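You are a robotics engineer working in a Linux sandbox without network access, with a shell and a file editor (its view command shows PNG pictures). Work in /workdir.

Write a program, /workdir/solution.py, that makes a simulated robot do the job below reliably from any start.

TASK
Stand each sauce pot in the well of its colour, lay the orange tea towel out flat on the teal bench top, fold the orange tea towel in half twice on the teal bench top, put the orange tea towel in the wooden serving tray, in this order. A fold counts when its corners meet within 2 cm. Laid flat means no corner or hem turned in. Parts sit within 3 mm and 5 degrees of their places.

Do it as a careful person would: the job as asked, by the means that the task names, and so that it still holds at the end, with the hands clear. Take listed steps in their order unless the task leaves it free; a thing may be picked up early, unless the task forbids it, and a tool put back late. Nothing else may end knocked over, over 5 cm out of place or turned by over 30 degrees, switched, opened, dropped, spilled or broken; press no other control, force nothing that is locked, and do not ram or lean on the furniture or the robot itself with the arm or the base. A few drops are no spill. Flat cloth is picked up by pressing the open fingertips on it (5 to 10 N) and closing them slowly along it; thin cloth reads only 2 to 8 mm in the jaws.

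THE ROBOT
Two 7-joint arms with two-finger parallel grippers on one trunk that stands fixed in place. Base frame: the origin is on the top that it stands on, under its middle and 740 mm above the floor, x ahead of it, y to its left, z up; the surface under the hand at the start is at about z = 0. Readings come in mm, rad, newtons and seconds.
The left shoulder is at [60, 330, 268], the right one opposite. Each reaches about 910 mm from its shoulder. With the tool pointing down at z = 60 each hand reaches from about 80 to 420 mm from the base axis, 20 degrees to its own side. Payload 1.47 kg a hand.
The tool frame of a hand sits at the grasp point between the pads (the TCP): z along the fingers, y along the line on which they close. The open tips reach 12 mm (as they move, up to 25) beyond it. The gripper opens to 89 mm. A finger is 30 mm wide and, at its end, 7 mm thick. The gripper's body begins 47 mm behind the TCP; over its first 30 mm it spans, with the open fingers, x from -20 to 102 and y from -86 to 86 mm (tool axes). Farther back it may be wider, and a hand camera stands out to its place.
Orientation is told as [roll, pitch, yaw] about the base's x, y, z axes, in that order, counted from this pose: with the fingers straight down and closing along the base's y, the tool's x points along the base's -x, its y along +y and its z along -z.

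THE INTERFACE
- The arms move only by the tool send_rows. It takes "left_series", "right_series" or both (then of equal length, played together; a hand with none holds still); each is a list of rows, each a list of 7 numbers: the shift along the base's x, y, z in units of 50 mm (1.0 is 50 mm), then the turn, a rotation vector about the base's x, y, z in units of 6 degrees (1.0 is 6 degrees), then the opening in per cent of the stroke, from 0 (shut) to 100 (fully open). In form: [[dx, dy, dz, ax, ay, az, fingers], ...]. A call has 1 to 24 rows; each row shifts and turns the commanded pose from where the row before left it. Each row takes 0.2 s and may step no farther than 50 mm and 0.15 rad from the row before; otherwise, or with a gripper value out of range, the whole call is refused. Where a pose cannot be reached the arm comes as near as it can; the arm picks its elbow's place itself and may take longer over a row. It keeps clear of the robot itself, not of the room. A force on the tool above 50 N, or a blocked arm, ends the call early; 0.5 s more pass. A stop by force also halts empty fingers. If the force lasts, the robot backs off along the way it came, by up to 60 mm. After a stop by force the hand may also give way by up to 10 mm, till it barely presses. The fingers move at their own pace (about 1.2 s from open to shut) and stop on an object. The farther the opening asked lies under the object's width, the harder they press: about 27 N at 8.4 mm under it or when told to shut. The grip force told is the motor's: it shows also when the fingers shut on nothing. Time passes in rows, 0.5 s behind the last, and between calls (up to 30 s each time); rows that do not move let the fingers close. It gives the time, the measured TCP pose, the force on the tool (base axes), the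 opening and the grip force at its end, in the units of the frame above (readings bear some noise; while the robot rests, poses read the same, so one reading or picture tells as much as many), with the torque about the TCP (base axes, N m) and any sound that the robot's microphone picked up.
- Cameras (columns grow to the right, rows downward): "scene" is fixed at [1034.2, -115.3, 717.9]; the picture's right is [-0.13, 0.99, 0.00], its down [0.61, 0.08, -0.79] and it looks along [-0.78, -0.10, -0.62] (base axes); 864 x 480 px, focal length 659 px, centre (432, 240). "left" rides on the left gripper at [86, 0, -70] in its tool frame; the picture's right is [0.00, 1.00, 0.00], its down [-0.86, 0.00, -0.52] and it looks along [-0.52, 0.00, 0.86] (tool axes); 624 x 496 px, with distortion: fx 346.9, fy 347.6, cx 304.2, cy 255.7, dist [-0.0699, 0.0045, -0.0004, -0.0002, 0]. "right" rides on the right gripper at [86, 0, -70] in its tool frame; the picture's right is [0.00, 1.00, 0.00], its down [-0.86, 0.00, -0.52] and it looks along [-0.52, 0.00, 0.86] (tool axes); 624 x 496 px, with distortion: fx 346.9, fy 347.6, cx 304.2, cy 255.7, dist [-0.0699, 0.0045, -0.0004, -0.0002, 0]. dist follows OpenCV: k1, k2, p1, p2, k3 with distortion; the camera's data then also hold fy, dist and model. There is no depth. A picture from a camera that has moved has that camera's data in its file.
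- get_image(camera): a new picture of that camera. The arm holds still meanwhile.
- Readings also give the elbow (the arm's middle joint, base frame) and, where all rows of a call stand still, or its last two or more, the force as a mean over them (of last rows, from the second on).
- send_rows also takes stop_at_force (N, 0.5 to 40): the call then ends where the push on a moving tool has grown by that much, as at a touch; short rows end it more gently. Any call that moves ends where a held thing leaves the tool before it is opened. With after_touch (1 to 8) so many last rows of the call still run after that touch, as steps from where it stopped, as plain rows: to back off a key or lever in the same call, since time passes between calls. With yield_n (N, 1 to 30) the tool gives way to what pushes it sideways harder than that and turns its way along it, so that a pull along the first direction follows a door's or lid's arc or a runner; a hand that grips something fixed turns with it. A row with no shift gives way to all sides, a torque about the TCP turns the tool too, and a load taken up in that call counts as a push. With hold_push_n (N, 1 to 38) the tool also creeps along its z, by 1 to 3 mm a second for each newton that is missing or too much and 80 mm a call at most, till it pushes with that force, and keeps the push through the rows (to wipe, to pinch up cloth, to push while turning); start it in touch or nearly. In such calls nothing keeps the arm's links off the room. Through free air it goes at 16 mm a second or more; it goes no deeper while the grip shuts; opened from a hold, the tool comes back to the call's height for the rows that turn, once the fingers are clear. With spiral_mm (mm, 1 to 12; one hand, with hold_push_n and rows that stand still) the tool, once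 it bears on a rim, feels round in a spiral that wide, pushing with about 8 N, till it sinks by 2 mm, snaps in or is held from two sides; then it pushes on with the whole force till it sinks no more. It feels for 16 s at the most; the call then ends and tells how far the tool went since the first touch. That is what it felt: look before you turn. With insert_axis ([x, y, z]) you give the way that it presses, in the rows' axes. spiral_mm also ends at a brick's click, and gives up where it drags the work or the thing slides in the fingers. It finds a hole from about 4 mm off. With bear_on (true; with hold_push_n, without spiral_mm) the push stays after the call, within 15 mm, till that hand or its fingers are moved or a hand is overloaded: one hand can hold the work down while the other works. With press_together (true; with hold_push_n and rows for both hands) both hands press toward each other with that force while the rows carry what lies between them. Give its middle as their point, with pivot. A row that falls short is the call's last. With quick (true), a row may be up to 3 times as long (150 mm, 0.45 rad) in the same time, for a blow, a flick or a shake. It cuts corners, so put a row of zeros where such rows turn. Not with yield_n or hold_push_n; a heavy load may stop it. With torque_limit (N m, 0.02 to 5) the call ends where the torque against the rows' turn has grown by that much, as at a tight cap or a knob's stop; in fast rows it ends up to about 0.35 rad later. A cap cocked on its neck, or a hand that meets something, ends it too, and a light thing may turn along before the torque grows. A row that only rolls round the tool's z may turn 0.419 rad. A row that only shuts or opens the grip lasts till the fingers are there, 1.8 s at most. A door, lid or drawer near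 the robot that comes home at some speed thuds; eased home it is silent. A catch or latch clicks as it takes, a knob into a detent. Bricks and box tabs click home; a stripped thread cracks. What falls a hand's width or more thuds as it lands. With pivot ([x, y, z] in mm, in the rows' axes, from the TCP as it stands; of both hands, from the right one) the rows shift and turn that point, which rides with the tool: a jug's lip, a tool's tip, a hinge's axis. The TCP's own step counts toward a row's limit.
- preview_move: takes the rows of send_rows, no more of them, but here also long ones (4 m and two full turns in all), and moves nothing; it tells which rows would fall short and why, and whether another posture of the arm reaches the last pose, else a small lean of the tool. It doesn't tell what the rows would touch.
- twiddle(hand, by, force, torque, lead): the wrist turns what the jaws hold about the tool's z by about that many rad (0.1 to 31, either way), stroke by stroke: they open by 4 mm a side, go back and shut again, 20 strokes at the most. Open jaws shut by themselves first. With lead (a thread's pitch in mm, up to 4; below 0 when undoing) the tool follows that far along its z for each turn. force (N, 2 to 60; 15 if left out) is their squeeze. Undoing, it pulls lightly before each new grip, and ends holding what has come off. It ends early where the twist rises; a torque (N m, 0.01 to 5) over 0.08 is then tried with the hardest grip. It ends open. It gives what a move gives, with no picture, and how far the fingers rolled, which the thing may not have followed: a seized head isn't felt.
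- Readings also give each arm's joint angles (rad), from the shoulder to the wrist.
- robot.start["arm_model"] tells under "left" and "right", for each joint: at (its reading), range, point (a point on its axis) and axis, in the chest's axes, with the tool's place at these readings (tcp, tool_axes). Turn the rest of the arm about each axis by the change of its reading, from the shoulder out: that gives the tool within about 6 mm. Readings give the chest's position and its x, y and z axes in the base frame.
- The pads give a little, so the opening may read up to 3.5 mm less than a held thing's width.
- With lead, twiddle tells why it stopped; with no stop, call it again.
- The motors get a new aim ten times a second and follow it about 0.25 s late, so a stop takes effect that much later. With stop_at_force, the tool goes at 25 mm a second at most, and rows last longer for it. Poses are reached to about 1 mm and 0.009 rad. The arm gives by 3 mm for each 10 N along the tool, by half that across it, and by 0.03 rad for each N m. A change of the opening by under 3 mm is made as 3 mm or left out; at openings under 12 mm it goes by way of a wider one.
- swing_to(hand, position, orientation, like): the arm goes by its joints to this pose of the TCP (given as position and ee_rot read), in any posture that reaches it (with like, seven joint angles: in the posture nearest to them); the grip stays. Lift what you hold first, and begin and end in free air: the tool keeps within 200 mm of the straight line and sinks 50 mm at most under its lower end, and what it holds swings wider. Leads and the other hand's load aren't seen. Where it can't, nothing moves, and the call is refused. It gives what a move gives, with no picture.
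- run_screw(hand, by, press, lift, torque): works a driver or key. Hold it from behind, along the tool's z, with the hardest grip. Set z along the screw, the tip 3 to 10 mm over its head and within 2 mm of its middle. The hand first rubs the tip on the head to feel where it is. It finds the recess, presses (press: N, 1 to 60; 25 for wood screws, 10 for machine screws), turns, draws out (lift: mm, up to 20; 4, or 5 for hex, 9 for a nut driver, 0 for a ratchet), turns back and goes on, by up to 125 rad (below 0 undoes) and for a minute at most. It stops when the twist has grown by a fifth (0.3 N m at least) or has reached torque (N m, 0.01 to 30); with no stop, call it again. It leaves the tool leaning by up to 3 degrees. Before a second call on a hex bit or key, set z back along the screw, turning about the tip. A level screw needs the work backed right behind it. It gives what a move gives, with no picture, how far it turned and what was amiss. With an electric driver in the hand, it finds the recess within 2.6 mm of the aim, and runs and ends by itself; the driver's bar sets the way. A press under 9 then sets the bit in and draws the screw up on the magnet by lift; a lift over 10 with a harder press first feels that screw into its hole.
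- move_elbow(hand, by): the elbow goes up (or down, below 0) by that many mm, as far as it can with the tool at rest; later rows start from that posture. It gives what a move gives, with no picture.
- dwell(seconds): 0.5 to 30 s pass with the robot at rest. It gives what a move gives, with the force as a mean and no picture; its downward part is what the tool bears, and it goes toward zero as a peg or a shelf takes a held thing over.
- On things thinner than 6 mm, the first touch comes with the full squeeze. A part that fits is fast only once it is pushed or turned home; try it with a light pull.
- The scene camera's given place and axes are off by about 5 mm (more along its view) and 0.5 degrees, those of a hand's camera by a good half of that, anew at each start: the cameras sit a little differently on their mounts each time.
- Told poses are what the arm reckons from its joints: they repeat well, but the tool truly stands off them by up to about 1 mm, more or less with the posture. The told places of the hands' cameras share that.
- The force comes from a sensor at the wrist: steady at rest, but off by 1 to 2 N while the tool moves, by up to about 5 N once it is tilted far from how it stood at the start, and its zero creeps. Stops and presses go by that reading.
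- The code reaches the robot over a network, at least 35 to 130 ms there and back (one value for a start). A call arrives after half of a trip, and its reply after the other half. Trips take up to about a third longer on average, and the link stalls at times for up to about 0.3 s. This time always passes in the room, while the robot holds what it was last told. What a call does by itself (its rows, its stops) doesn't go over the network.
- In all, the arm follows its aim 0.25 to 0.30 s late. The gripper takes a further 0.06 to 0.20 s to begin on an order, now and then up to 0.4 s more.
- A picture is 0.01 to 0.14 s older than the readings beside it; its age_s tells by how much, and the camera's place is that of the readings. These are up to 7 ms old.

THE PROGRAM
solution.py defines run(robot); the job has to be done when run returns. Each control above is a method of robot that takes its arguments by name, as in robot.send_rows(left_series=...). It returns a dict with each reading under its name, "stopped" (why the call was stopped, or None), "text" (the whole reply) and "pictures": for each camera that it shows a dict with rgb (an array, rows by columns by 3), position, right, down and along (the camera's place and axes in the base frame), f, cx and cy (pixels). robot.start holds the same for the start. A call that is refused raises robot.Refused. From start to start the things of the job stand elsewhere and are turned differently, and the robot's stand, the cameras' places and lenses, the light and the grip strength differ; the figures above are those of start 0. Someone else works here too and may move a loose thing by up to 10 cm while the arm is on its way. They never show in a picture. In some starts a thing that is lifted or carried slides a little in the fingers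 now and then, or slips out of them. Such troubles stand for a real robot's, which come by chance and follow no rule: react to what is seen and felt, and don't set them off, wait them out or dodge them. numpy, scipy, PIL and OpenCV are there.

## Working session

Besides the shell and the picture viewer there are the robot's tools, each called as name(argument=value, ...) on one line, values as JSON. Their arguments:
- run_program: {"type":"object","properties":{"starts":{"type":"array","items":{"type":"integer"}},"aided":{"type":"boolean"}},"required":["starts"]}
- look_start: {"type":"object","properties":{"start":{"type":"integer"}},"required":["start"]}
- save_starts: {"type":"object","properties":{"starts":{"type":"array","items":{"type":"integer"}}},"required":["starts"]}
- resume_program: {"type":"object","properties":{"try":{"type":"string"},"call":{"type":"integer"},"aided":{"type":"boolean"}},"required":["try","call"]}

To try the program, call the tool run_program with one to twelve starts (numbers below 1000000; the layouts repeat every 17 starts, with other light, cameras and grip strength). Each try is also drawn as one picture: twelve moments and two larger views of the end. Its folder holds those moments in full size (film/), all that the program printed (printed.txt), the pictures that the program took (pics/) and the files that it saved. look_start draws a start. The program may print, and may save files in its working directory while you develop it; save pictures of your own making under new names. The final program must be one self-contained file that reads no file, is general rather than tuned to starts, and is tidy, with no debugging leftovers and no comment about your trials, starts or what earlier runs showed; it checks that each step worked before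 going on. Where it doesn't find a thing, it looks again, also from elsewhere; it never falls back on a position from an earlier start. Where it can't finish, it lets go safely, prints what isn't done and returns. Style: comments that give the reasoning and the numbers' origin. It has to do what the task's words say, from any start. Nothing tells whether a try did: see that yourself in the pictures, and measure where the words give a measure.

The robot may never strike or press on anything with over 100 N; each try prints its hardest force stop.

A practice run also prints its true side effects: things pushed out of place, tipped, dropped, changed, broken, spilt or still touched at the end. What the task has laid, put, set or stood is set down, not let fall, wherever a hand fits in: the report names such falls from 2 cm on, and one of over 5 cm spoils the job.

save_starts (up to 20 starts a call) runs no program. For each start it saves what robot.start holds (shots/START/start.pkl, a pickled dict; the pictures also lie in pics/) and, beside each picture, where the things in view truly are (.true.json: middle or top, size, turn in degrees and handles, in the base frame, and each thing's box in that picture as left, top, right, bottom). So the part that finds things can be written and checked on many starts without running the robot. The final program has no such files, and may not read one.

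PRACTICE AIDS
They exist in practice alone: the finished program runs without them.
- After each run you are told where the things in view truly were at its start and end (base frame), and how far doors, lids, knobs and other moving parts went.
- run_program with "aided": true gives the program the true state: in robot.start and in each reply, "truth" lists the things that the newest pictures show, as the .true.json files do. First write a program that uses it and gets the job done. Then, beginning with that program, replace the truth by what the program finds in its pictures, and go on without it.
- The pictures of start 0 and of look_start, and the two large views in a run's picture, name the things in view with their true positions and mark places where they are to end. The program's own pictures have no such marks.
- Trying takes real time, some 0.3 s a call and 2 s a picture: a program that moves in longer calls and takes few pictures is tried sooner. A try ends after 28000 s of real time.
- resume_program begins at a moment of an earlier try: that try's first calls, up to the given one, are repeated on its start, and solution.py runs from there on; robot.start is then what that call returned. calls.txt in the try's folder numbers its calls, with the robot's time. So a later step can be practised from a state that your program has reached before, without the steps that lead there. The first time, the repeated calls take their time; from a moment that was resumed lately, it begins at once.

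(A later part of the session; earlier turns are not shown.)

```bash
cd /workdir; cat dev/p0_core.py; cat dev/dbg.py; cat dev/e4.py dev/e5.py dev/e6.py; cat dev/b.sh
```

```text
import itertools
from collections import namedtuple
from functools import cached_property

import cv2
import numpy as np
from scipy import ndimage, optimize, signal
from scipy.spatial.transform import Rotation

HANDS = ("left", "right")
UP = np.array([0.0, 0.0, 1.0])
TOOL_DOWN = np.diag([-1.0, 1.0, -1.0])   # tool axes at roll = pitch = yaw = 0
TEAL = np.array([0.345, 0.51, 0.51])     # the bench's colour in a neutral picture
STROKE = 89.0                            # mm between the fully open fingers


class GiveUp(Exception):
    """A step cannot be finished; the message says what is not done."""


# ----------------------------------------------------------------- geometry

def unit(v):
    return np.asarray(v, float) / max(np.linalg.norm(v), 1e-9)


def dist(a, b):
    return float(np.linalg.norm(np.subtract(a, b)))


def heading(v):
    return float(np.degrees(np.arctan2(v[1], v[0])))


def direction(degrees):
    return np.stack([np.cos(np.radians(degrees)), np.sin(np.radians(degrees))], axis=-1)


def left_of(v):
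    return np.stack([-v[..., 1], v[..., 0]], axis=-1)


def wrap(degrees):
    return (degrees + 180.0) % 360.0 - 180.0


def at(xy, z):
    """Points from their x, y (any further coordinate is dropped) and a height."""
    xy = np.asarray(xy, float)[..., :2]
    return np.concatenate([xy, np.broadcast_to(z, xy.shape[:-1])[..., None]], axis=-1)


def climb(score, start, span):
    """The best point of `score` within `span` of `start`, by ever finer grids."""
    square = np.array(list(itertools.product(range(-6, 7), repeat=2)), float)
    for step in (span / 6, span / 24, span / 96):
        places = start + step * square
        scores = score(places)
        start = places[scores.argmax()]
    return start, float(scores.max())


class Pose:
    """A tool pose: the TCP, the yaw and the lean, in degrees. The camera sits on the
    side opposite to direction(yaw) and looks that way. The lean tells how far the
    fingers point away from straight down: toward direction(yaw), and to its left."""

    def __init__(self, p, yaw, lean=(0.0, 0.0)):
        self.p, self.yaw, self.lean = np.array(p, float), float(yaw), np.array(lean, float)

    @classmethod
    def leaning(cls, p, yaw, level):
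        """The same, with the lean given as a vector in the base's x and y."""
        return cls(p, yaw, (np.dot(level, direction(yaw)), np.dot(level, direction(yaw + 90))))

    @classmethod
    def of(cls, p, axes):
        level = np.degrees(np.arccos(np.clip(-axes[2, 2], -1, 1))) * unit(axes[:2, 2])
        upright = (cls(p, 0.0, level).axes @ TOOL_DOWN).T @ axes
        return cls.leaning(p, heading(-upright[:2, 0]), level)

    @property
    def axes(self):
        tilt = Rotation.from_rotvec([self.lean[1], -self.lean[0], 0.0], degrees=True)
        return (Rotation.from_euler("z", self.yaw, degrees=True) * tilt).as_matrix() @ TOOL_DOWN

    def moved(self, shift):
        return Pose(self.p + shift, self.yaw, self.lean)

    def to(self, p):
        return Pose(p, self.yaw, self.lean)

    def toward(self, other, s):
        return Pose(self.p + s * (other.p - self.p), self.yaw + s * (other.yaw - self.yaw),
                    self.lean + s * (other.lean - self.lean))


class View:
    """One picture with its camera model."""

    def __init__(self, picture, mount=np.zeros(6)):
        self.picture = picture
        self.rgb = np.ascontiguousarray(picture["rgb"])
        told = np.array([picture[k] for k in ("right", "down", "along")], float).T
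        # `mount` is how far the camera truly sits off its told place, in its own axes.
        self.origin = np.array(picture["position"], float) + told @ mount[:3]
        self.axes = told @ Rotation.from_rotvec(mount[3:], degrees=True).as_matrix()
        self.K = np.array([[picture["f"], 0, picture["cx"]],
                           [0, picture.get("fy", picture["f"]), picture["cy"]], [0, 0, 1.0]])
        self.lens = np.array(picture.get("dist", np.zeros(5)), float)

    def project(self, points):
        """Pixels of base-frame points; far outside the picture for those not in front."""
        points = np.asarray(points, float)
        c = (points.reshape(-1, 3) - self.origin) @ self.axes
        x, y = (c[:, :2] / np.maximum(c[:, 2:], 1e-3)).T
        r2 = np.minimum(x * x + y * y, 3.0)   # the lens polynomial holds only in the picture
        k1, k2, p1, p2, k3 = self.lens[:5]
        radial = 1 + r2 * (k1 + r2 * (k2 + r2 * k3))
        u = x * radial + 2 * p1 * x * y + p2 * (r2 + 2 * x * x)
        v = y * radial + 2 * p2 * x * y + p1 * (r2 + 2 * y * y)
        pixels = np.c_[u, v] * self.K[[0, 1], [0, 1]] + self.K[:2, 2]
        pixels[c[:, 2] < 1] = -1e4
        return np.clip(pixels, -1e4, 1e4).reshape(points.shape[:-1] + (2,))

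    def rays(self, pixels):
        flat = cv2.undistortPoints(np.asarray(pixels, float).reshape(-1, 1, 2), self.K, self.lens)
        rays = np.c_[flat.reshape(-1, 2), np.ones(len(flat))] @ self.axes.T
        return rays / np.linalg.norm(rays, axis=1, keepdims=True)

    def on_level(self, pixels, z):
        """x, y where the pixels' rays meet the level plane at height z."""
        rays = self.rays(pixels)
        reach = (z - self.origin[2]) / np.minimum(rays[:, 2:], -1e-3)
        return (self.origin + rays * reach)[:, :2].reshape(np.shape(pixels))

    def sample(self, image, points):
        """The image's values at base-frame points; 0 outside the picture."""
        pixels = self.project(points).astype(np.float32)
        count = pixels.size // 2
        block = np.resize(pixels, (count // 1024 + 1, 1024, 2))   # remap limits a side's length
        values = cv2.remap(np.asarray(image, np.float32), block, None, cv2.INTER_LINEAR)
        return values.reshape(block.size // 2, -1)[:count].reshape(pixels.shape[:-1] + image.shape[2:])

    @cached_property
    def colour(self):
        """The picture, smoothed and scaled so that the bench has its usual teal:
        that takes out each camera's brightness and colour cast."""
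        rgb = cv2.GaussianBlur(self.rgb.astype(np.float32) / 255.0, (0, 0), 0.7)
        h, s, v = cv2.split(cv2.cvtColor(rgb, cv2.COLOR_RGB2HSV))
        bench = (h > 140) & (h < 220) & (s > 0.15) & (v > 0.25)
        if bench.mean() < 0.02:
            return rgb
        return rgb * (TEAL / np.median(rgb[bench], axis=0)).astype(np.float32)

    @cached_property
    def pale(self):
        """Blue over green: mango 0.4, towel 0.53, wood 0.72, the towel's stripes 0.87.
        Unlike the hue, that also holds where a bright picture's red is cut off."""
        return self.colour[..., 2] / np.maximum(self.colour[..., 1], 0.02)

    @cached_property
    def mask(self):
        """Pixels by material. Each limit lies between the hues of the balanced
        materials: chilli 5, towel 24, wood 33, mango 44, mint 109, bench 180."""
        h, s, v = cv2.split(cv2.cvtColor(self.colour, cv2.COLOR_RGB2HSV))
        dark = (s < 0.2) & (v < 0.36)
        return {"teal": (h > 150) & (h < 210) & (s > 0.14) & (v > 0.16),
                "red": ((h < 13) | (h > 345)) & (s > 0.42) & (v > 0.2),
                "yellow": (h > 38) & (h < 66) & (s > 0.46) & (v > 0.3),
                "green": (h > 90) & (h < 135) & (s > 0.28) & (v > 0.18),
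                "white": (s < 0.13) & (v > 0.48),
                "wood": (h > 27) & (h < 38) & (s > 0.33) & (s < 0.56) & (v > 0.2),
                "orange": (h > 13) & (v > 0.2) & ((h < 29) & (s > 0.5) | (h < 41) & (np.abs(self.pale - 0.55) < 0.08)),
                "cloth": (self.colour[..., 0] > self.colour[..., 1] - 0.04) & (v > 0.25) & ~dark,
                "dark": dark}


# ------------------------------------------------------------------- motion

def row(a, b, gap):
    """The row from one pose to another, in the interface's units."""
    turn = Rotation.from_matrix(b.axes @ a.axes.T).as_rotvec(degrees=True)
    return np.r_[(b.p - a.p) / 50.0, turn / 6.0, np.clip(100.0 * gap / STROKE, 0.0, 100.0)].round(6).tolist()


class Chain:
    """One arm's joints, from arm_model. The robot follows rows with the least turn of
    its joints, so that the elbow drifts aside; the same rule here foretells where to."""

    def __init__(self, model, chest):
        self.points, self.axes = chest + model["point"], np.array(model["axis"])
        self.zero, self.range = np.array(model["at"]), np.array(model["range"])
        self.tcp, self.tool = chest + model["tcp"], np.array(model["tool_axes"]).T

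    def state(self, joints):
        """A point on each joint's axis, these axes, the TCP and the tool's axes."""
        turn, shift, points, axes = np.eye(3), np.zeros(3), [], []
        for point, axis, angle in zip(self.points, self.axes, joints - self.zero):
            points.append(turn @ point + shift)
            axes.append(turn @ axis)
            step = cv2.Rodrigues(axis * angle)[0]
            turn, shift = turn @ step, shift + turn @ (point - step @ point)
        return np.array(points), np.array(axes), turn @ self.tcp + shift, turn @ self.tool

    def solve(self, joints, p, tool):
        """The nearest joints for a tool pose close by, and the way in which they can
        turn without moving the tool. 300 mm count as much as a radian."""
        for _ in range(2):
            points, axes, tcp, now = self.state(joints)
            rates = np.c_[np.cross(axes, tcp - points) / 300, axes].T
            error = np.r_[(p - tcp) / 300, cv2.Rodrigues(tool @ now.T)[0][:, 0]]
            joints = joints + rates.T @ np.linalg.solve(rates @ rates.T + 1e-4 * np.eye(6), error)
        return joints, np.linalg.svd(rates)[2][6]

    def follow(self, joints, poses):
        track = [joints]
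        for pose in poses:
            track.append(self.solve(track[-1], pose.p, pose.axes)[0])
        return np.array(track)

    def swivels(self, joints, stray):
        """Other postures with the same tool pose, as far as a swing by the joints takes
        the tool no more than `stray` mm off its place."""
        held = self.state(joints)[2:]
        for sign in (1, -1):
            there, free = self.solve(joints, *held)
            way = sign * free
            for _ in range(6):
                there, free = self.solve(there + 0.25 * way, *held)
                way = free * np.sign(free @ way)
                if dist(self.state((joints + there) / 2)[2], held[0]) > stray:
                    break
                yield there


class Arms:
    """Both arms: keeps the latest readings and turns way points into rows."""

    def __init__(self, robot):
        self.robot, self.now = robot, robot.start
        model = robot.start["arm_model"]
        chest = np.array(robot.start["chest position"], float)
        self.chain = {h: Chain(model[h], chest) for h in HANDS}
        self.shoulder = {h: self.chain[h].points[0] for h in HANDS}
        # The two arms count their joints about the upright in opposite senses.
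        self.sense = {h: np.sign(model[h]["axis"][0][2]) for h in HANDS}
        self.gap = {h: float(robot.start[h + "_opening"]) for h in HANDS}
        self.mount = {camera: np.zeros(6) for camera in HANDS + ("scene",)}

    def note(self, reply):
        self.now = {**self.now, **reply}
        return reply

    def bearing(self, hand, p):
        return heading(np.subtract(p[:2], self.shoulder[hand][:2]))

    def twist(self, hand, pose):
        """The wrist's turn from the middle of its range, where the camera is on the
        side away from the shoulder. The joint ends at 175 degrees either way."""
        return wrap(pose.yaw - self.bearing(hand, pose.p) - 180.0)

    def unwound(self, hand, pose):
        """The pose with its yaw counted from that middle: between two such yaws the wrist
        does not cross its stop."""
        return Pose(pose.p, self.bearing(hand, pose.p) + 180.0 + self.twist(hand, pose), pose.lean)

    def pose(self, hand):
        """The measured pose, its yaw counted on through the wrist joint's turn."""
        axes = Rotation.from_euler("xyz", self.now[hand + "_ee_rot"]).as_matrix() @ TOOL_DOWN
        pose = Pose.of(self.now[hand + "_position"], axes)
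        joint = -self.sense[hand] * np.degrees(self.joints(hand)[6])
        near = self.bearing(hand, pose.p) + 180.0 + joint
        pose.yaw = near + wrap(pose.yaw - near)
        return pose

    def joints(self, hand):
        return np.array(self.now[hand + "_joint angles"], float)

    def opening(self, hand):
        return float(self.now[hand + "_opening"])

    def force(self, hand):
        return np.array(self.now[hand + "_contact_force"], float)

    def wrench(self, hand):
        return np.array([self.now[hand + "_contact_force"], self.now[hand + "_torque"]], float)

    def rows(self, paths, step, row_turn=0.14):
        """Rows through the way points, the hands keeping in time with each other; the
        interface allows 50 mm and 0.15 rad a row."""
        paths = {h: [p] if isinstance(p, Pose) else list(p) for h, p in paths.items()}
        here = {h: self.pose(h) for h in paths}
        series = {h: [] for h in paths}
        for k in range(max(map(len, paths.values()), default=0)):
            there, count = {}, 1
            for h, path in paths.items():
                goal = there[h] = self.unwound(h, path[min(k, len(path) - 1)])
                turn = np.radians(np.hypot(goal.yaw - here[h].yaw, dist(goal.lean, here[h].lean)))
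                count = max(count, int(np.ceil(dist(goal.p, here[h].p) / step)),
                            int(np.ceil(turn / row_turn)))
            for h in paths:
                way = [here[h].toward(there[h], s) for s in np.linspace(0, 1, count + 1)]
                series[h] += [row(a, b, self.gap[h]) for a, b in zip(way, way[1:])]
            here = there
        return series

    def send(self, series, **options):
        """Plays rows, 24 to a call; returns why they were stopped, or None."""
        for k in range(0, max(map(len, series.values()), default=0), 24):
            part = {h + "_series": rows[k:k + 24] for h, rows in series.items()}
            stopped = self.note(self.robot.send_rows(**part, **options))["stopped"]
            if stopped:
                return stopped
        return None

    def move(self, paths, step=48.0, **options):
        return self.send(self.rows(paths, step), **options)

    def reaches(self, paths):
        """Asks the robot whether it could follow these way points from where it is."""
        series = self.rows(paths, step=400.0, row_turn=1.5)
        try:
            reply = self.robot.preview_move(**{h + "_series": r for h, r in series.items()})
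        except self.robot.Refused:
            return False
        return "short" not in reply["text"]

    def off(self, hand, goal):
        """How far the hand is from a pose, in mm; a degree counts as a millimetre."""
        here = self.pose(hand)
        turn = Rotation.from_matrix(goal.axes @ here.axes.T).magnitude()
        return dist(here.p, goal.p) + float(np.degrees(turn))

    def settle(self, hand, goal):
        """A move ends up to 1 mm off its aim; a short step takes most of that out."""
        for _ in range(2):
            if self.off(hand, goal) > 0.6:
                self.move({hand: goal})

    def grip(self, gaps):
        self.gap.update(gaps)
        return self.send({h: [row(self.pose(h), self.pose(h), gap)] for h, gap in gaps.items()})

    def look(self, camera):
        reply = self.note(self.robot.get_image(camera=camera))
        return View(reply["pictures"][camera], self.mount[camera])

    def swing(self, hand, pose, like=None):
        """Goes by the joints, by default to a plain posture: elbow up, wrist near its
        middle. Tells whether the robot did so."""
        if like is None:
            turn = self.sense[hand] * np.radians([self.bearing(hand, pose.p), -self.twist(hand, pose)])
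            like = [turn[0], -0.2, 0.0, 1.9, 0.0, 1.4, turn[1]]
        angles = Rotation.from_matrix(pose.axes @ TOOL_DOWN.T).as_euler("xyz")
        try:
            reply = self.robot.swing_to(hand=hand, position=pose.p.tolist(),
                                        orientation=angles.tolist(), like=[float(a) for a in like])
        except self.robot.Refused:
            return False
        return not self.note(reply)["stopped"]

import time as _time, traceback as _tb
np.set_printoptions(precision=2, suppress=True, linewidth=200)
def _f(x):
    if isinstance(x, (float, np.floating)): return '%.3g' % x if abs(x) < 100 else '%.0f' % x
    if isinstance(x, np.ndarray):
        m = np.abs(x).max() if x.size else 0
        return str(np.round(x.astype(float), 2).tolist() if m < 5 else np.round(x.astype(float), 1).tolist() if m < 100 else np.round(x).astype(int).tolist()).replace(' ', '')
    if isinstance(x, (tuple, list)): return '(' + ' '.join(map(_f, x)) + ')'
    if isinstance(x, dict): return '{' + ' '.join(_f(np.array(v) if isinstance(v, list) else v) for v in x.values()) + '}'
    return str(x)
def LOG(*a):
    with open('log.txt', 'a') as f: print(*map(_f, a), file=f)
def truth(a, name):
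    r = [x for x in a.now.get('truth') or [] if name in x['name']]
    return r[0] if r else None
def TRUE(a, name):
    t = truth(a, {'red': 'chilli', 'white': 'garlic', 'green': 'mint', 'yellow': 'mango'}.get(name, name))
    return t and {k: v for k, v in t.items() if k in (('own_corners', 'lies_open', 'top_z') if name == 'towel' else ('centre', 'tilt'))}
def DEBUG_LOOK(a, cam='scene'):
    if a.aided: a.look(cam); LOG('  scene', '#%d' % a.pics, a.calls, TRUE(a, 'towel'), [a.opening(h) for h in HANDS])
def DEBUG_LIMIT(a):
    if a.now['time'] > T_LIMIT: raise GiveUp('time')
T_LIMIT = 950
class Dbg(TowelJob):
    calls = 0
    def note(self, reply):
        self.calls += 1
        if reply.get('stopped') and 'as was asked' not in reply['stopped']: LOG('   STOP', self.calls, reply['stopped'][:110])
        for h in HANDS:
            if reply.get(h + '_elbow', [0])[0] < -100: LOG('   ELBOW', self.calls, h, np.array(reply[h + '_elbow']))
        return super().note(reply)
    def reaches(self, paths):
        self.calls += 1
        series = self.rows(paths, step=400.0, row_turn=1.5)
        try: text = self.robot.preview_move(**{h + "_series": r for h, r in series.items()})['text']
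        except self.robot.Refused as e: text = 'short REFUSED ' + str(e)
        r = 'short' not in text
        if not r: LOG('   short', self.calls, [(h, p[-1].p, p[-1].yaw, p[-1].lean) for h, p in paths.items()], text[:260].replace('\n', ' '))
        return r
    pics = 0
    def look(self, camera):
        self.pics += 1
        return super().look(camera)
    def travel(self, hand, goal, *a, **k):
        r = super().travel(hand, goal, *a, **k)
        if not r: LOG('   no travel', self.calls, hand, self.pose(hand).p, goal.p, goal.yaw, goal.lean)
        return r
    def move(self, paths, step=48.0, **o):
        r = super().move(paths, step, **o)
        for h, p in paths.items():
            g = p if isinstance(p, Pose) else p[-1]
            if not r and self.off(h, g) > 8: LOG('   OFF', self.calls, h, self.pose(h).p, g.p, g.yaw, g.lean)
        return r
def main(robot, *steps):
    j = Dbg(robot); j.aided = bool(robot.start.get('truth'))
    try:
        for s in steps: s(j)
    except GiveUp as e: LOG('GIVEUP', e); print('GIVEUP', e)
    except Exception: LOG(_tb.format_exc()); print(_tb.format_exc()[-300:])
    j.drop_all() if hasattr(j, 'lead') else None
    for h in HANDS: j.park(h)
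    LOG('done', j.now['time'], _time.process_time())
def run(robot):
    main(robot, Dbg.survey, Dbg.calibrate, Dbg.stand_pots, Dbg.do_towel)
def run(robot):
    def skip(j):
        j.pots = {}; j.well_colours = list(COLOURS)
        global is_folded
        real = is_folded
        is_folded = lambda seen, n: seen.share > (0.72, .3, .1)[n] and seen.share < (2, .72, .4)[n]
    main(robot, Dbg.survey, skip, Dbg.do_towel)
def run(robot):
    main(robot, Dbg.survey, Dbg.calibrate, Dbg.stand_pots)
cd /workdir; cat dev/p0_core.py dev/p1_see.py dev/p1t_see.py dev/p2_room.py dev/p3_pots.py dev/p4_towel.py dev/dbg.py "$@" > solution.py; python3 -c "import ast;ast.parse(open(\"solution.py\").read())"; date
```

```bash
cd /workdir; sed -n 280,492p dev/p4_towel.py
```

```text
        super().__init__(robot)
        self.chance = np.random.default_rng(0)   # so that a repeated try differs a little
        self.trailed = False   # the towel lies as it was trailed, its best end toward the aid
        self.lays = []         # the directions in which it has been laid from a hem since then
        self.tidied = []       # the flaws worked on since it was last laid

    def tip_pose(self, hand, tip, gap=PINCH_GAP):
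        """The hand over a tip, closing as nearly across it as may be; else None."""
        yaw = heading(tip.spot - tip.place)
        if hand == self.aid:
            yaw = self.yaw + np.clip(wrap(yaw + 180 - self.yaw), -50, 50)
        return next(filter(None, (self.either_way(hand, tip.spot, yaw + turn, gap)
                                  for turn in (0, 25, -25, 50, -50, 75, -75))), None)

    def best_end(self, seen, likely):
        """Of the ends that the lead hand can pinch, the way to the one that sticks out most.
        One that shows a corner's stripes counts for more, as does one toward `likely`."""
        def merit(way):
            tip = seen.tip(way)
            if self.tip_pose(self.lead, tip) is None:
                return -np.inf
            corner = any(dist(hem.marks[0], tip.place) < 18 for hem in seen.hems)
            return (dist(tip.place, seen.middle) + 90 * corner + 30 * tip.plain + 60 * way @ likely
                    + self.chance.uniform(0, 25))

        return max(direction(np.arange(0.0, 360.0, 20.0)), key=merit)

    def take_end(self, hand, seen, way):
        """Pinches the towel across the end that lies farthest along `way`. The height of a
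        heap is not known, so the hand looks again from close by, and feels for the cloth.
        If it catches nothing, it tries wider."""
        tip = seen.tip(way)
        low = self.tip_pose(hand, tip)
        self.gap[hand] = PINCH_GAP
        hovers = [low.moved(-height * low.axes[:, 2]) for height in (130, 100, 65)] if low else []
        seen = any(self.in_reach(hand, pose) and self.travel(hand, pose) for pose in hovers) and self.outline_now(hand)
        if not seen:
            return False
        LOG("  end", hand, tip, seen.tip(way, tip.place))
        tip = seen.tip(way, tip.place)
        for gap in (PINCH_GAP, 72.0) if tip.plain or hand == self.lead else ():
            low, self.gap[hand] = self.tip_pose(hand, tip, gap), gap
            if low is None or not self.travel(hand, low.moved(65 * UP)):
                break
            self.move({hand: low.moved(30 * UP)}, 25.0)
            self.move({hand: low}, 6.0, stop_at_force=6.0)
            if self.close_on([hand], steps=[(0.0, 0.0, 0.0, int(gap / 10))]):
                return True
        return False

    def trail(self):
        """The lead hand lifts the towel clear, over the aid's end of the work area, and
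        lays most of it out toward its own side."""
        hand, middle = self.lead, self.middle
        start, turned = middle - 240 * self.side, self.yaw - 60 * self.side[1]
        self.last_seen = start
        self.stand_off(self.aid)
        self.last_seen = middle + 60 * self.side
        via = (self.tips(hand)[:2] + start) / 2
        via[0] = max(via[0], middle[0])
        return (self.lift([hand], 60.0) and self.has_cloth(hand)
                and self.haul({hand: [(at(via, 400), turned), (at(start, 480), turned)]})
                and self.haul({hand: [(at(middle + 195 * self.side, 165), self.yaw)]}, 35.0))

    def spread(self, way, reach, beyond):
        """Lifts the towel with both hands, draws it taut between them and drags it along `way`:
        1 is away from the robot, -1 toward it. The cloth hangs 220 mm, and its lower hem lands
        tucked under unless it is then dragged on for some 50 mm. The hands stop 42 mm up and
        about `reach` past the middle, with room to go `beyond`. Tells whether both still have it."""
        middle, forward = self.middle, way * AHEAD
        span = dist(*(self.tips(h)[:2] for h in HANDS))
        offset = {self.aid: -np.clip(span / 2, 155, 178)}
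        offset[self.lead] = offset[self.aid] + np.clip(span - 20, 215, 330)

        def both(points):
            return {h: [(p + at(offset[h] * self.side, 0), self.yaw) for p in points] for h in HANDS}

        if not (self.lift(HANDS, 50.0, 25.0) and self.haul(both([at(middle, 300)]), 35.0)):
            return False
        # Opposite corners lie 488 mm apart, and each is held some 25 mm in.
        self.go({self.lead: [(at(middle + (offset[self.aid] + 448) * self.side, 300), self.yaw)]}, 10.0, stop_at_force=3.0)
        offset[self.lead] = offset[self.aid] + (self.tips(self.lead) - self.tips(self.aid))[:2] @ self.side - 4
        LOG("  span", offset[self.lead] - offset[self.aid], way, [self.opening(h) for h in HANDS], self.now["time"])
        self.go(self.shifted([self.lead], (-35 * self.side, 300)))   # slack for the swivels
        self.last_seen, self.tidied = middle, []
        for late, short in sorted(itertools.product(range(-30, 91, 15), range(0, 91, 15)), key=lambda o: abs(o[0]) + 1.1 * o[1]):
            end = middle + (reach + late) * forward
            path = [at(end - (270 - short) * forward, z) for z in (275, 240)] + [at(end, 42)]
            last = at(end + beyond * forward, 5)
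            poses = depth_in(self.bench, last) > 32 and self.tip_poses(both(path + [last]))
            if poses:
                for hand in HANDS:
                    self.prepare(hand, poses[hand])
                if self.reaches(self.tip_poses(both(path))):
                    LOG("  lay", late, short)
                    return self.haul(both(path[:1]), 35.0) and self.haul(both(path[1:]), 28.0)
        return False

    def drag(self, hands, way, run, gap):
        """Drags the cloth under the leading fingertips, which press with 4 N, as far of that
        run as the hands can go; meanwhile they open to that gap."""
        def possible(run):
            ends = {h: self.pose(h).moved(at(run * way, 0)) for h in hands}
            return all(self.tips_allowed(h, p.p) and self.in_reach(h, p) and self.clearance(p, gap) > 5
                       and depth_in(self.bench, self.tips(h)[:2] + (run + gap / 2) * way) > 12 for h, p in ends.items())

        run = next(filter(possible, np.arange(run, 0.0, -5.0)), 0.0)
        LOG("  drag", run)
        self.rub(hands, 4.0, way, (0.3 * run, gap, 7.0, 4), (0.7 * run, gap, 7.0, int(run / 12) + 1))
        self.release(hands)

    def lay_by_hem(self, way, turn_over=False):
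        """Lays the towel with the held hem leading. The strip between the fingers and the
        hem hangs in front, so the hands land going backward, which draws it out. They open
        with the front finger on the cloth, which undoes the pinch, and drag on till all is
        taut again. Dragged the other way, the towel lands on its other face, and the strip
        is stroked out."""
        way = -way if turn_over else way
        self.lays.append(way)
        forward = way * AHEAD
        if not (self.spread(way, 80, 30) if turn_over else self.spread(way, 40, 45)):
            return
        lands = {h: self.pinch_pose(h, self.tips(h)[:2] + 45 * forward, self.yaw) for h in HANDS}
        if turn_over or not all(lands.values()):
            self.go(self.shifted(HANDS, (0.0, 7)), 14.0)
            self.release(HANDS, 45 * forward)
        elif not self.move({h: dipped(lands[h], at(self.tips(h)[:2] - 28 * forward, 8), 0.0, forward, 7.0) for h in HANDS}, 14.0):
            self.drag(HANDS, forward, 80.0, 50.0)

    @staticmethod
    def hem_spots(seen, hem):
        """Where to pinch near both ends of a long hem, or None if it is no whole hem. At its
        far end the cloth may taper, as where it is folded from corner to corner."""
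        def point(along, inward):
            return hem.marks[-1] + (along - STRIPE_PITCH * (len(hem.marks) - 1), inward) @ hem.last

        far = [point(u, v) for u in np.arange(LONG - END_IN - 8, 275, -12) for v in (HEM_IN, 34, 28)]
        far = next((p for p in far if seen.depth(p) > 23), None)
        whole = len(hem.marks) >= 5 and seen.depth(point(350, 12)) > -8 and seen.depth(point(435, 0)) < 0
        return [hem.marks[0] + (END_IN, HEM_IN) @ hem.first, far] if whole and far is not None else None

    def hands_at(self, spots, gap=PINCH_GAP):
        """Both hands over two spots, closing square to the line between them."""
        spots = sorted(spots, key=lambda p: -p @ self.side)
        return {h: self.pinch_pose(h, p, heading(spots[1] - spots[0]), gap) for h, p in zip((self.lead, self.aid), spots)}

    def long_hem(self, seen):
        """The hands' poses at the long hem that shows most of itself, and the direction of its
        lay. Of two flaps that overlap that is the upper one, which lifts off freely. The
        hem that trailed in the last lay is the one that lies best."""
        options = []
        for hem in seen.hems:
            spots = self.hem_spots(seen, hem)
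            poses = spots and abs(unit(spots[1] - spots[0])[1]) > 0.35 and self.hands_at(spots)
            way = -int(np.sign(hem.first[1] @ AHEAD))
            LOG("  hem", hem.marks[0], len(hem.marks), hem.score, spots, way, poses and all(poses.values()))
            if poses and all(poses.values()):
                options.append((len(hem.marks) + hem.score - 3 * (self.lays[-1:] == [way]), poses, way))
        return max(options, key=lambda o: o[0])[1:] if options else None

    def by_opposite_corners(self):
        """Takes the trailing end too and lays the towel from both. Where that end lies too near
        to be the opposite corner, the towel is put down; it is then a better one to start from."""
        seen = self.see_from(self.aid, self.middle - 100 * self.side, 380.0, self.yaw - 45 * self.side[1])
        length = dist(seen.tip(-self.side).place, self.tips(self.lead)[:2]) if seen else 0.0
        LOG("  length", length)
        if length < 300 or not self.take_end(self.aid, seen, -self.side):
            end = max((self.middle + s * self.side for s in range(140, 330, 20)),
                      key=lambda p: min(depth_in(self.bench, p), 70) + p @ self.side / 10)
            self.trailed = self.go({self.lead: [(at(end, 18), self.yaw)]}, 35.0)
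        elif self.spread(-1, 70, 30) and self.haul(self.shifted(HANDS, (-25 * AHEAD, 8)), 20.0):
            self.release(HANDS)

    def drag_out(self, seen, a, b, lacking):
        """Drags the towel by the side of its frame from a anticlockwise to b. That draws out
        a pleat, and unrolls what is tucked under at the far side, which stays behind on the bench."""
        outward, long_side = -left_of(unit(b - a)), dist(a, b) > (LONG + SHORT) / 2
        lines = [(a + b) / 2 + s * unit(b - a) for s in ((-120, 120) if long_side else (0,))]
        spots = [seen.points[seen.nearest(p)] - 22 * outward for p in lines]
        hand = self.lead if outward @ self.side > 0 else self.aid
        poses = self.hands_at(spots, 12.0) if long_side else {hand: self.either_way(hand, spots[0], heading(outward) + 90, 12.0)}
        runs = [run for run in np.arange(min(lacking + 50, 100), 19.0, -10.0)
                if self.room_at(at(np.linspace(a, b, 9) + run * outward, 5)) > 5]
        LOG("TIDY drag", long_side, outward, lacking, runs[:1], self.now["time"])
        if not (runs and all(poses.values()) and min(depth_in(self.bench, p + 45 * outward) for p in spots) > 0
                and self.come_down(poses, 12.0, seen)):
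            return False
        self.drag(poses, outward, runs[0], 12.0)
        return True

    def stroke_corner(self, seen, k):
        """Strokes a corner that is turned over on top back out, and presses its kink flat."""
        before, corner, after = seen.frame[[k - 1, k, (k + 1) % 4]]
        outward = unit(unit(corner - before) + unit(corner - after))
        edge = seen.points[seen.nearest(corner)]
        reach = seen.cuts[k] + 18
        hand = self.lead if (corner - seen.middle) @ self.side > 0 else self.aid
        pose = self.either_way(hand, edge - reach * outward, heading(outward) + 90, 12.0)
        LOG("TIDY corner", hand, edge, seen.cuts[k], self.now["time"])
        if not self.come_down({hand: pose}, 12.0, seen):
            return False
        self.go(self.shifted([hand], (0.0, 6), (reach * outward, 6)), 9.0)
        self.rub([hand], 5.0, outward, (6.0, 12.0, 0.0, 2))
        self.release([hand])
        return True

    def tidy(self, seen):
        """Works on a small flaw of a towel that lies open; tells whether there was one to try.
        Each remedy is tried once after a lay, a drag across the towel twice."""
        lacking = flaws(seen)
        if seen.share < 0.72 or lacking[1] > 70 or lacking[2:].max() > 45:
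            return False
        sides = [(seen.frame[k], seen.frame[(k + 1) % 4]) for k in range(4)]
```

```bash
cd /workdir; cat dev/p1t_see.py; cat dev/xm.py; cat dev/rs.py; cat dev/mk1.sh
```

```text
# --------------------------------------------------------- finding the towel

# Measured in pictures of the towel lying flat: its sides, and how far inside a long and
# a short hem a pale stripe runs.
LONG, SHORT = 400.0, 280.0
STRIPE_IN, STRIPE_PITCH = (19.5, 39.0), 39.0

# The sides point away from the corner; the cloth lies anticlockwise from the first.
Corner = namedtuple("Corner", "place sides angle crooked")
Hem = namedtuple("Hem", "marks first last score")   # the axes there: along it, and inward
Tip = namedtuple("Tip", "place spot plain")


def disc(radius):
    return cv2.getStructuringElement(cv2.MORPH_ELLIPSE, (2 * radius + 1,) * 2)


def line_through(points):
    """A point on the best line, and its direction from the first point to the last."""
    way = np.linalg.svd(points - points.mean(axis=0))[2][0]
    return points.mean(axis=0), way * np.sign(way @ (points[-1] - points[0]))


def crossing(p, a, q, b):
    return p + a * np.linalg.lstsq(np.c_[a, -b], q - p, rcond=None)[0][0]


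def find_heap(views, bench, tray):
    """The crumpled towel as two posts to keep off, a wide low and a narrow high one."""
    grid = Grid(bench.min(axis=0), bench.max(axis=0), 4.0)
    orange = (grid.share(views, "orange", 25.0) > 0.3) & (depth_in(tray.footprint, grid.xy) < -10)
    points = outline(ndimage.binary_opening(ndimage.binary_closing(orange, iterations=3), iterations=2))
    if len(points) < 40:
        return []
    middle, radius = cv2.minEnclosingCircle(grid.place(points[:, ::-1]).astype(np.float32))
    return [(*middle, 0.9 * radius, 0, 40), (*middle, 0.5 * radius, 0, 90)]


class Outline:
    """The towel's outline on the level z, within the polygon `region`, from one picture:
    a point every 2 mm, anticlockwise. `free` tells where bare bench shows just outside
    it, so that it is the cloth's edge there and not that of something hiding the cloth.
    Wood is close to the towel's colour: all that `tray` hides is left out, and without a
    tray to leave out, the towel is taken to lie on wood and only its orange counts."""

    def __init__(self, view, region, tray, z=2.0):
        self.view, self.z = view, z
        grid = Grid(region.min(axis=0), region.max(axis=0), 1.5)
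        allowed = depth_in(region, grid.xy) > 0
        if tray is not None:
            foot, eye = tray.footprint, view.origin
            tops = eye[:2] + (foot - eye[:2]) * (eye[2] - z) / (eye[2] - WALL_Z)
            allowed &= depth_in(cv2.convexHull(np.r_[foot, tops].astype(np.float32))[:, 0], grid.xy) < -6
        orange, cloth = (((view.sample(view.mask[m], at(grid.xy, z)) > 0.5) & allowed).astype(np.uint8)
                         for m in ("orange", "cloth"))
        orange = cv2.morphologyEx(orange, cv2.MORPH_OPEN, np.ones((2, 2), np.uint8)) & orange
        mask = cv2.morphologyEx(orange, cv2.MORPH_CLOSE, disc(6))
        if tray is not None:
            # The pale stripes count only beside orange: the arms have nearly their colour.
            mask = cv2.morphologyEx(mask | cloth & cv2.dilate(orange, disc(9)), cv2.MORPH_CLOSE, disc(2))
        border = outline(cv2.morphologyEx(mask, cv2.MORPH_OPEN, disc(2)))
        self.found = len(border) > 60
        if not self.found:
            return
        self.cells = grid.xy[cv2.fillPoly(np.zeros_like(mask), [border], 1) > 0]
        self.share = len(self.cells) * grid.cell ** 2 / (LONG * SHORT)   # of the flat towel's area
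        self.middle = self.cells.mean(axis=0)
        points = ndimage.gaussian_filter1d(grid.place(border[:, ::-1]), 1.0, axis=0, mode="wrap")
        if cv2.contourArea(points.astype(np.float32), oriented=True) < 0:
            points = points[::-1]
        run = np.cumsum(np.linalg.norm(points - np.roll(points, 1, axis=0), axis=1))
        even = np.arange(0.0, run[-1], 2.0)
        points = np.stack([np.interp(even, run, c, period=run[-1]) for c in points.T], axis=1)
        along = np.roll(points, -2, axis=0) - np.roll(points, 2, axis=0)
        self.outward = -left_of(along) / np.maximum(np.linalg.norm(along, axis=1, keepdims=True), 1e-6)
        self.points = points + grid.cell / 2 * self.outward   # the border ran through the cells' middles
        teal = view.sample(view.mask["teal"], at(self.points + 6 * self.outward, z))
        self.free = ndimage.uniform_filter1d(teal, 7, mode="wrap") > 0.35

    def nearest(self, place):
        return int(np.linalg.norm(self.points - place, axis=1).argmin())

    def depth(self, place):
        """How far a place lies inside the outline; below 0 outside."""
        return cv2.pointPolygonTest(self.points.astype(np.float32), tuple(map(float, place)), True)

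    def stretch(self, i, first, last):
        """The outline from `first` to `last` mm past its point i; before it below 0."""
        return self.points[(i + np.linspace(first / 2, last / 2, 24).round().astype(int)) % len(self.points)]

    @cached_property
    def corners(self):
        """Where the outline turns outward by 35 degrees or more within 30 mm either way."""
        points, count = self.points, len(self.points)
        ahead, behind = (np.roll(points, k, axis=0) - points for k in (-15, 15))
        angles = np.degrees(np.arctan2(*behind.T[::-1]) - np.arctan2(*ahead.T[::-1])) % 360
        sharpest = ndimage.minimum_filter1d(angles, 25, mode="wrap")
        corners = []
        for i in np.nonzero((angles == sharpest) & (angles < 145))[0]:
            if self.free[(i + np.arange(-18, 19)) % count].mean() < 0.85:
                continue
            parts = self.stretch(i, 6, 52), self.stretch(i, -6, -52)
            (p, a), (q, b) = map(line_through, parts)
            meet = crossing(p, a, q, b)
            crooked = float(np.std(parts[0] @ left_of(a)) + np.std(parts[1] @ left_of(b)))
            corners.append(Corner(meet if dist(meet, points[i]) < 12 else points[i], (a, b),
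                                  (heading(b) - heading(a)) % 360, crooked))
        return corners

    @cached_property
    def box(self):
        """The tightest rectangle round it: middle, direction of the long side, size."""
        middle, size, yaw = cv2.minAreaRect(self.points.astype(np.float32))
        return np.array(middle), yaw + 90 * (size[0] < size[1]), np.array(sorted(size, reverse=True))

    @cached_property
    def frame(self):
        """That rectangle's corners, anticlockwise; the first two share a long side."""
        return rectangle(*self.box)

    @cached_property
    def spans(self):
        """The cloth's length and its width, each on seven lines spread over the rectangle."""
        middle, yaw, size = self.box
        local = (self.points - middle) @ direction([yaw, yaw + 90]).T
        return np.array([[np.ptp(local[np.abs(local[:, 1 - k] - line) < 2.5, k])
                          for line in np.linspace(-1, 1, 7) * max(size[1 - k] / 2 - 25, 0)] for k in (0, 1)])

    @cached_property
    def cuts(self):
        """How much of each corner is missing: how far the cloth stays from where its two
        sides would meet. Unlike the rectangle's corner, that holds for skewed cloth too."""
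        cuts = []
        for i in map(self.nearest, self.frame):
            meet = crossing(*line_through(self.stretch(i, 35, 110)), *line_through(self.stretch(i, -35, -110)))
            cuts.append(dist(meet, self.points[self.nearest(meet)]))
        return np.array(cuts)

    def end(self, way):
        """The middle of the side of its rectangle that faces `way`, on the cloth's edge."""
        middle = self.box[0]
        near = np.abs((self.points - middle) @ left_of(way)) < 15
        return middle + ((self.points[near] - middle) @ way).max() * way

    def hem_share(self, a, b, stripe_in):
        """How much of the outline from a anticlockwise to b is a true hem and not a fold,
        told by the pale stripe that runs `stripe_in` mm inside a hem."""
        i = self.nearest(a)
        part = self.stretch(i, 20, 2 * ((self.nearest(b) - i) % len(self.points)) - 20)
        inside = part[:, None] + np.outer(stripe_in + np.array([-2.5, 0, 2.5]), left_of(unit(b - a)))
        orange = self.view.sample(self.view.mask["orange"], at(inside, self.z))
        return float((orange.min(axis=1) < 0.3).mean())

    def weave(self, origin, along, inward, turns, span, cell):
        """Fits the stripes of flat cloth in a patch beside a hem. The patch's `cell` is
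        given along the hem and inward, from a corner or a stripe's end at `origin`. It may
        shift by `span` mm and turn. Returns the correlation, the origin and the turn."""
        u, v = Grid(*np.transpose(cell), 3.0).xy.reshape(-1, 2).T
        near = np.minimum(*(np.abs(x % STRIPE_PITCH - STRIPE_PITCH / 2) for x in (u + STRIPE_PITCH / 2, v)))
        stripes = (9.0 - near).clip(0, 6)   # 12 mm wide, and blurred
        stripes = unit(stripes - stripes.mean())
        shifts = Grid((-span, -span), (span + 1, span + 1), 2.0).xy.reshape(-1, 2)
        fits = []
        for turn in turns:
            axes = np.array([along, inward]) @ direction([turn, turn + 90])
            pale = self.view.sample(self.view.pale, at(origin + shifts[:, None] + np.c_[u, v] @ axes, self.z)).clip(0.5, 0.9)
            pale -= pale.mean(axis=1, keepdims=True)
            scores = pale @ stripes / (np.linalg.norm(pale, axis=1) + 0.2)
            fits.append((float(scores.max()), origin + shifts[scores.argmax()], axes))
        return max(fits, key=lambda f: f[0])

    @cached_property
    def hems(self):
        """The long hems that start at a true corner, told from a fold's corner by the
        stripes, each followed from stripe to stripe as far as it lies flat and uncovered."""
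        hems = []
        for corner in self.corners:
            a, b = corner.sides
            middle = heading(unit(a) + unit(b))
            fits = [self.weave(corner.place, *direction([middle - s, middle + s]), range(-15, 16, 5), 6, ((13, 62), (9, 50)))
                    for s in (45, -45)]
            score, origin, axes = max(fits, key=lambda f: f[0])
            if score < 0.72 or abs(corner.angle - 90) > 30:
                continue
            marks, first = [origin, origin + STRIPE_PITCH * axes[0]], axes
            while len(marks) < 10:
                fit, place, turned = self.weave(marks[-1] + STRIPE_PITCH * axes[0], *axes, (-6, -3, 0, 3, 6), 4, ((-26, 20), (8, 38)))
                # Where the stripes run on beyond it, the line is no hem.
                if fit < 0.75 or self.weave(place, *turned, (0,), 0, ((-26, 20), (-38, -8)))[0] > 0.7:
                    break
                marks.append(place)
                axes = turned
            hems.append(Hem(np.array(marks), first, axes, score))
        return hems

    def tip(self, way, near=None):
        """The end that lies farthest along `way`, of those within 60 mm of `near` if that
        is given: its place, the middle of the cloth 28 mm in from it, and whether it is
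        in plain view."""
        astray = 0 if near is None else np.linalg.norm(self.points - near, axis=1) > 60
        i = (self.points @ way - 1e4 * astray).argmax()
        ring = self.cells[np.abs(np.linalg.norm(self.cells - self.points[i], axis=1) - 28) < 6]
        plain = self.free[(i + np.arange(-10, 11)) % len(self.free)].mean() > 0.6
        return Tip(self.points[i], ring.mean(axis=0) if len(ring) else self.middle, plain)

    def still_fits(self, view):
        """Whether a later picture agrees with this outline to 8 mm, as far as it shows it."""
        inner, outer = (at(self.points[self.free] + d * self.outward[self.free], self.z) for d in (-8, 8))
        cloth, bench = view.mask["orange"], view.mask["teal"]
        agree = view.sample(cloth, inner).sum() + view.sample(bench, outer).sum()
        differ = view.sample(bench, inner).sum() + view.sample(cloth, outer).sum()
        return differ < 0.15 * agree + 5
def corners(j, tag='', cam='scene'):
    j.look(cam); t = truth(j, 'towel'); LOG('C', tag, '#%d' % j.pics, t and np.array(t['own_corners']), t and t['top_z'], [j.opening(h) for h in HANDS], j.now['time']); return t and np.array(t['own_corners'])
def top(j, d=330., z=6.):
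    j.stand_off('left'); return j.see_from('right', j.last_seen, d, z=z)
def axis(seen, out):
    mid, yaw, size = seen.box
    ax = max(direction([yaw, yaw + 90, yaw + 180, yaw + 270]), key=lambda d: d @ out)
    mine = seen.points[np.abs((seen.points - mid) @ left_of(ax)) < 15]
    return mid + ax * ((mine - mid) @ ax).max(), ax
def feel(j, hand, tag):
    LOG('  F', tag, j.tips(hand), j.pose(hand).lean, j.force(hand), np.array(j.now[hand + '_torque']), j.opening(hand))
def epinch(j, hand, edge, out, gap, h, n=None, push=7., beside=6., cap=10., slide=1.0, probe=True):
    n = n or round(gap / 7.5); yaw = 180 + wrap(2 * (heading(out) + 90)) / 2
    dip = lambda g: min(cap, np.degrees(np.arcsin(min(1, h / (g + 7)))))
    spot = edge - (gap / 2 - beside) * out
    LOG('EP', hand, edge, dict(gap=gap, h=h, push=push, beside=beside, slide=slide))
    pose = dipped(j.pinch_pose(hand, spot, yaw, gap), at(spot, 8), gap, out, dip(gap))
    j.come_down({hand: pose}, gap); feel(j, hand, 'air')
    if probe:
        j.rub([hand], push, out); feel(j, hand, 'down'); corners(j, 'down', hand)
    j.rub([hand], push, out, *[(-slide * gap / 2 / n, g, dip(g), 1) for g in np.linspace(gap, 0, n + 1)[1:]])
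    feel(j, hand, 'shut'); corners(j, 'shut', hand)
def peel(j, hand, out, back=True):
    p, yaw = j.tips(hand)[:2], j.pose(hand).yaw
    j.go({hand: [(at(p - 8 * out, 30), yaw), (at(p - 40 * out, 75), yaw)]}, 25.); corners(j, 'peel', hand)
    if back:
        j.go({hand: [(at(p - 8 * out, 30), yaw), (at(p, 14), yaw)]}, 25.); j.release([hand])
        j.smooth(hand, p + 34 * out, out, yaw)
def bpinch(j, hand, edge, out, gap, drop, push=9., beside=6., aim=-0.3, k=0.3, stepmm=4., pics=False):
    yaw = 180 + wrap(2 * (heading(out) + 90)) / 2
    spot = edge - (gap / 2 - beside) * out
    LOG('BP', hand, edge, dict(gap=gap, h=drop, push=push, beside=beside, aim=aim))
    pose = dipped(j.pinch_pose(hand, spot, yaw, gap), at(spot, 8 + drop), gap, out, edge_dip(gap, drop))
    j.come_down({hand: pose}, gap)
    here = j.pose(hand); j.send({hand: [row(here, here, gap)] * 2})
    f0, t0 = j.force(hand), np.array(j.now[hand + '_torque'])
    def shape(g, d): return dipped(here, at((g - gap) / 2 * out, 0), g, out, edge_dip(g, d))
    def balance(g):
        f, t = j.force(hand) - f0, np.array(j.now[hand + '_torque']) - t0
        return (1000 * t @ np.cross(at(out, 0), UP) - tip_length(g) * f[:2] @ out) / max(f[2], 2.) / (g / 2 + 3.5), f[2]
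    last = shape(gap, drop); g = gap; trace = []
    j.send({hand: [row(last, last, g)] * 6}, hold_push_n=push)
    for n in range(40):
        b, fz = balance(g); trace.append('%.0f/%.2f:%.2f(%.0f)' % (j.opening(hand), drop, b, fz))
        drop = float(np.clip(drop - k * (np.clip(b, -1.3, 1.3) - aim), 0., 9.))
        if g < gap or abs(b - aim) < 0.4 or n > 8: g -= stepmm
        if g < 14: break
        new = shape(g, drop); j.gap[hand] = g
        j.send({hand: [row(last, new, g)] + [row(new, new, g)] * 3}, hold_push_n=push); last = new
    LOG('  ', ' '.join(trace))
    if pics: corners(j, 'half', hand)
    j.rub([hand], push, out, (-j.gap[hand] / 2, 0., edge_dip(j.gap[hand], drop), 3))
    feel(j, hand, 'shut')
def dpinch(j, hand, edge, out, gap, draw, layers=2, push=18., beside=5., aim=-0.5, pics=(), stepmm=5.):
    yaw = 180 + wrap(2 * (heading(out) + 90)) / 2; drop = layers * 0.75
    spot = edge - (gap / 2 - beside - draw) * out
    LOG('DP', hand, edge, dict(gap=gap, draw=draw, push=push))
    d0 = drop - 1.2 if draw else drop
    pose = dipped(j.pinch_pose(hand, spot, yaw, gap), at(spot, 8 + drop), gap, out, edge_dip(gap, d0))
    j.come_down({hand: pose}, gap)
    here = j.pose(hand); j.send({hand: [row(here, here, gap)] * 2})
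    free = j.wrench(hand)
    def shape(g, d, run): return dipped(here, at(((g - gap) / 2 - run) * out, 0), g, out, edge_dip(g, d))
    def balance(g):
        f, t = j.wrench(hand) - free
        return (1000 * t @ np.cross(at(out, 0), UP) - tip_length(g) * f[:2] @ out) / max(f[2], 2.) / (g / 2 + 3.5), f[2]
    last = shape(gap, d0, 0); g = gap; trace = []
    if draw:
        way = [shape(gap, d0, r) for r in [0] * 6 + list(np.linspace(0, draw, 4))]
        j.send({hand: [row(a, b, g) for a, b in zip(way, way[1:])]}, hold_push_n=6.); last = way[-1]
    new = shape(g, drop, draw)
    j.send({hand: [row(last, new, g)] + [row(new, new, g)] * 6}, hold_push_n=push); last = new
    for n in range(40):
        b, fz = balance(g); trace.append('%.0f/%.2f:%.2f(%.0f)' % (j.opening(hand), drop, b, fz))
        if n in pics: corners(j, 'g%.0f' % g, hand)
        drop = float(np.clip(drop - 0.35 * (np.clip(b, -1.3, 1.3) - aim), 0., 9.))
        if g < 16: break
        if g < gap or abs(b - aim) < 0.4 or n > 8: g -= stepmm
        new = shape(g, drop, draw); j.gap[hand] = g
        j.send({hand: [row(last, new, g)] + [row(new, new, g)] * 3}, hold_push_n=push); last = new
    LOG('  ', ' '.join(trace))
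    j.rub([hand], push, out, (-j.gap[hand] / 2, 0., edge_dip(j.gap[hand], drop), 3))
    feel(j, hand, 'shut'); j.move({hand: j.pose(hand).moved(14 * UP)})
"""rs.py extra.py TRY:TIME ... : builds solution.py for resuming; prints the call numbers"""
import sys,re,json,pickle,os
S={}
for a in sys.argv[2:]:
    run,t=a.split(':'); t=float(t)
    C=[l.split() for l in open(f'/workdir/runs/{run}/calls.txt') if l[0].isdigit()]
    c=[x for x in C if float(x[1])<=t+.5][-1]
    k=int(run.split('start')[1].split('_')[0]); st={'mount':{}}
    src=run
    if not any(l.startswith('survey') for l in open(f'/workdir/runs/{run}/log.txt')): src='017_start%d'%k
    for l in open(f'/workdir/runs/{src}/log.txt'):
        if l.startswith('mount'): st['mount'][l.split()[2]]=json.loads(re.search(r'\[.*?\]',l).group())
        if l.startswith('survey'):
            st['bench']=json.loads(re.search(r'\[\[.*?\]\]',l).group()); m=re.search(r'\]\] \((\[.*?\]) ([-0-9.]+)\)',l)
            if m: st['tray']=(json.loads(m.group(1)),float(m.group(2)))
        if l.startswith('area'): st['middle']=json.loads(re.search(r'\[.*?\]',l).group())
    st['k']=k; S[float(c[1])]=st; print(run,c)
p=pickle.load(open('/workdir/shots/0/start.pkl','rb'))
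open('/tmp/extra.py','w').write('STATES=%r\nMODEL=%r\n'%(S,{k:p[k] for k in('arm_model','chest position')})+'''
def resumed(robot):
    t = robot.start['time']; st = STATES[min(STATES, key=lambda s: abs(s - t))]
    for k, v in MODEL.items(): robot.start.setdefault(k, v)
    j = Dbg(robot); j.aided = True; j.k = st['k']
    j.bench = np.array(st['bench'], float); j.tray = Tray(*st['tray'])
    for h, m in st['mount'].items(): j.mount[h] = np.array(m)
    j.gap = {h: 0.0 if j.opening(h) < 14 else j.opening(h) for h in HANDS}
    if 'middle' in st:
        j.well_colours = list(COLOURS); j.pots = {c: (w, FLOOR_Z) for c, w in j.wells.items()}
        j.heap = [(*st['middle'], 0, 0, 0)]; j.choose_sides()
    return j
def guarded(robot, f):
    j = resumed(robot)
    try: f(j)
    except GiveUp as e: LOG('GIVEUP', e); print('GIVEUP', e)
    except Exception: LOG(_tb.format_exc()); print(_tb.format_exc()[-300:])
'''+open(sys.argv[1]).read())
os.system('sh /workdir/dev/b.sh /tmp/extra.py')
cd /workdir; cat dev/xm.py > dev/x1.py; cat >> dev/x1.py <<F
def exp(j):
    Y = np.array([0, 1.]); hand = 'right'
    dpinch(j, hand, np.array([${2:-354.}, -447.]), -Y, $1); peel(j, hand, -Y, False)
def run(robot): guarded(robot, exp)
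F
python3 dev/rs.py dev/x1.py 033_start35:510 >/dev/null
```

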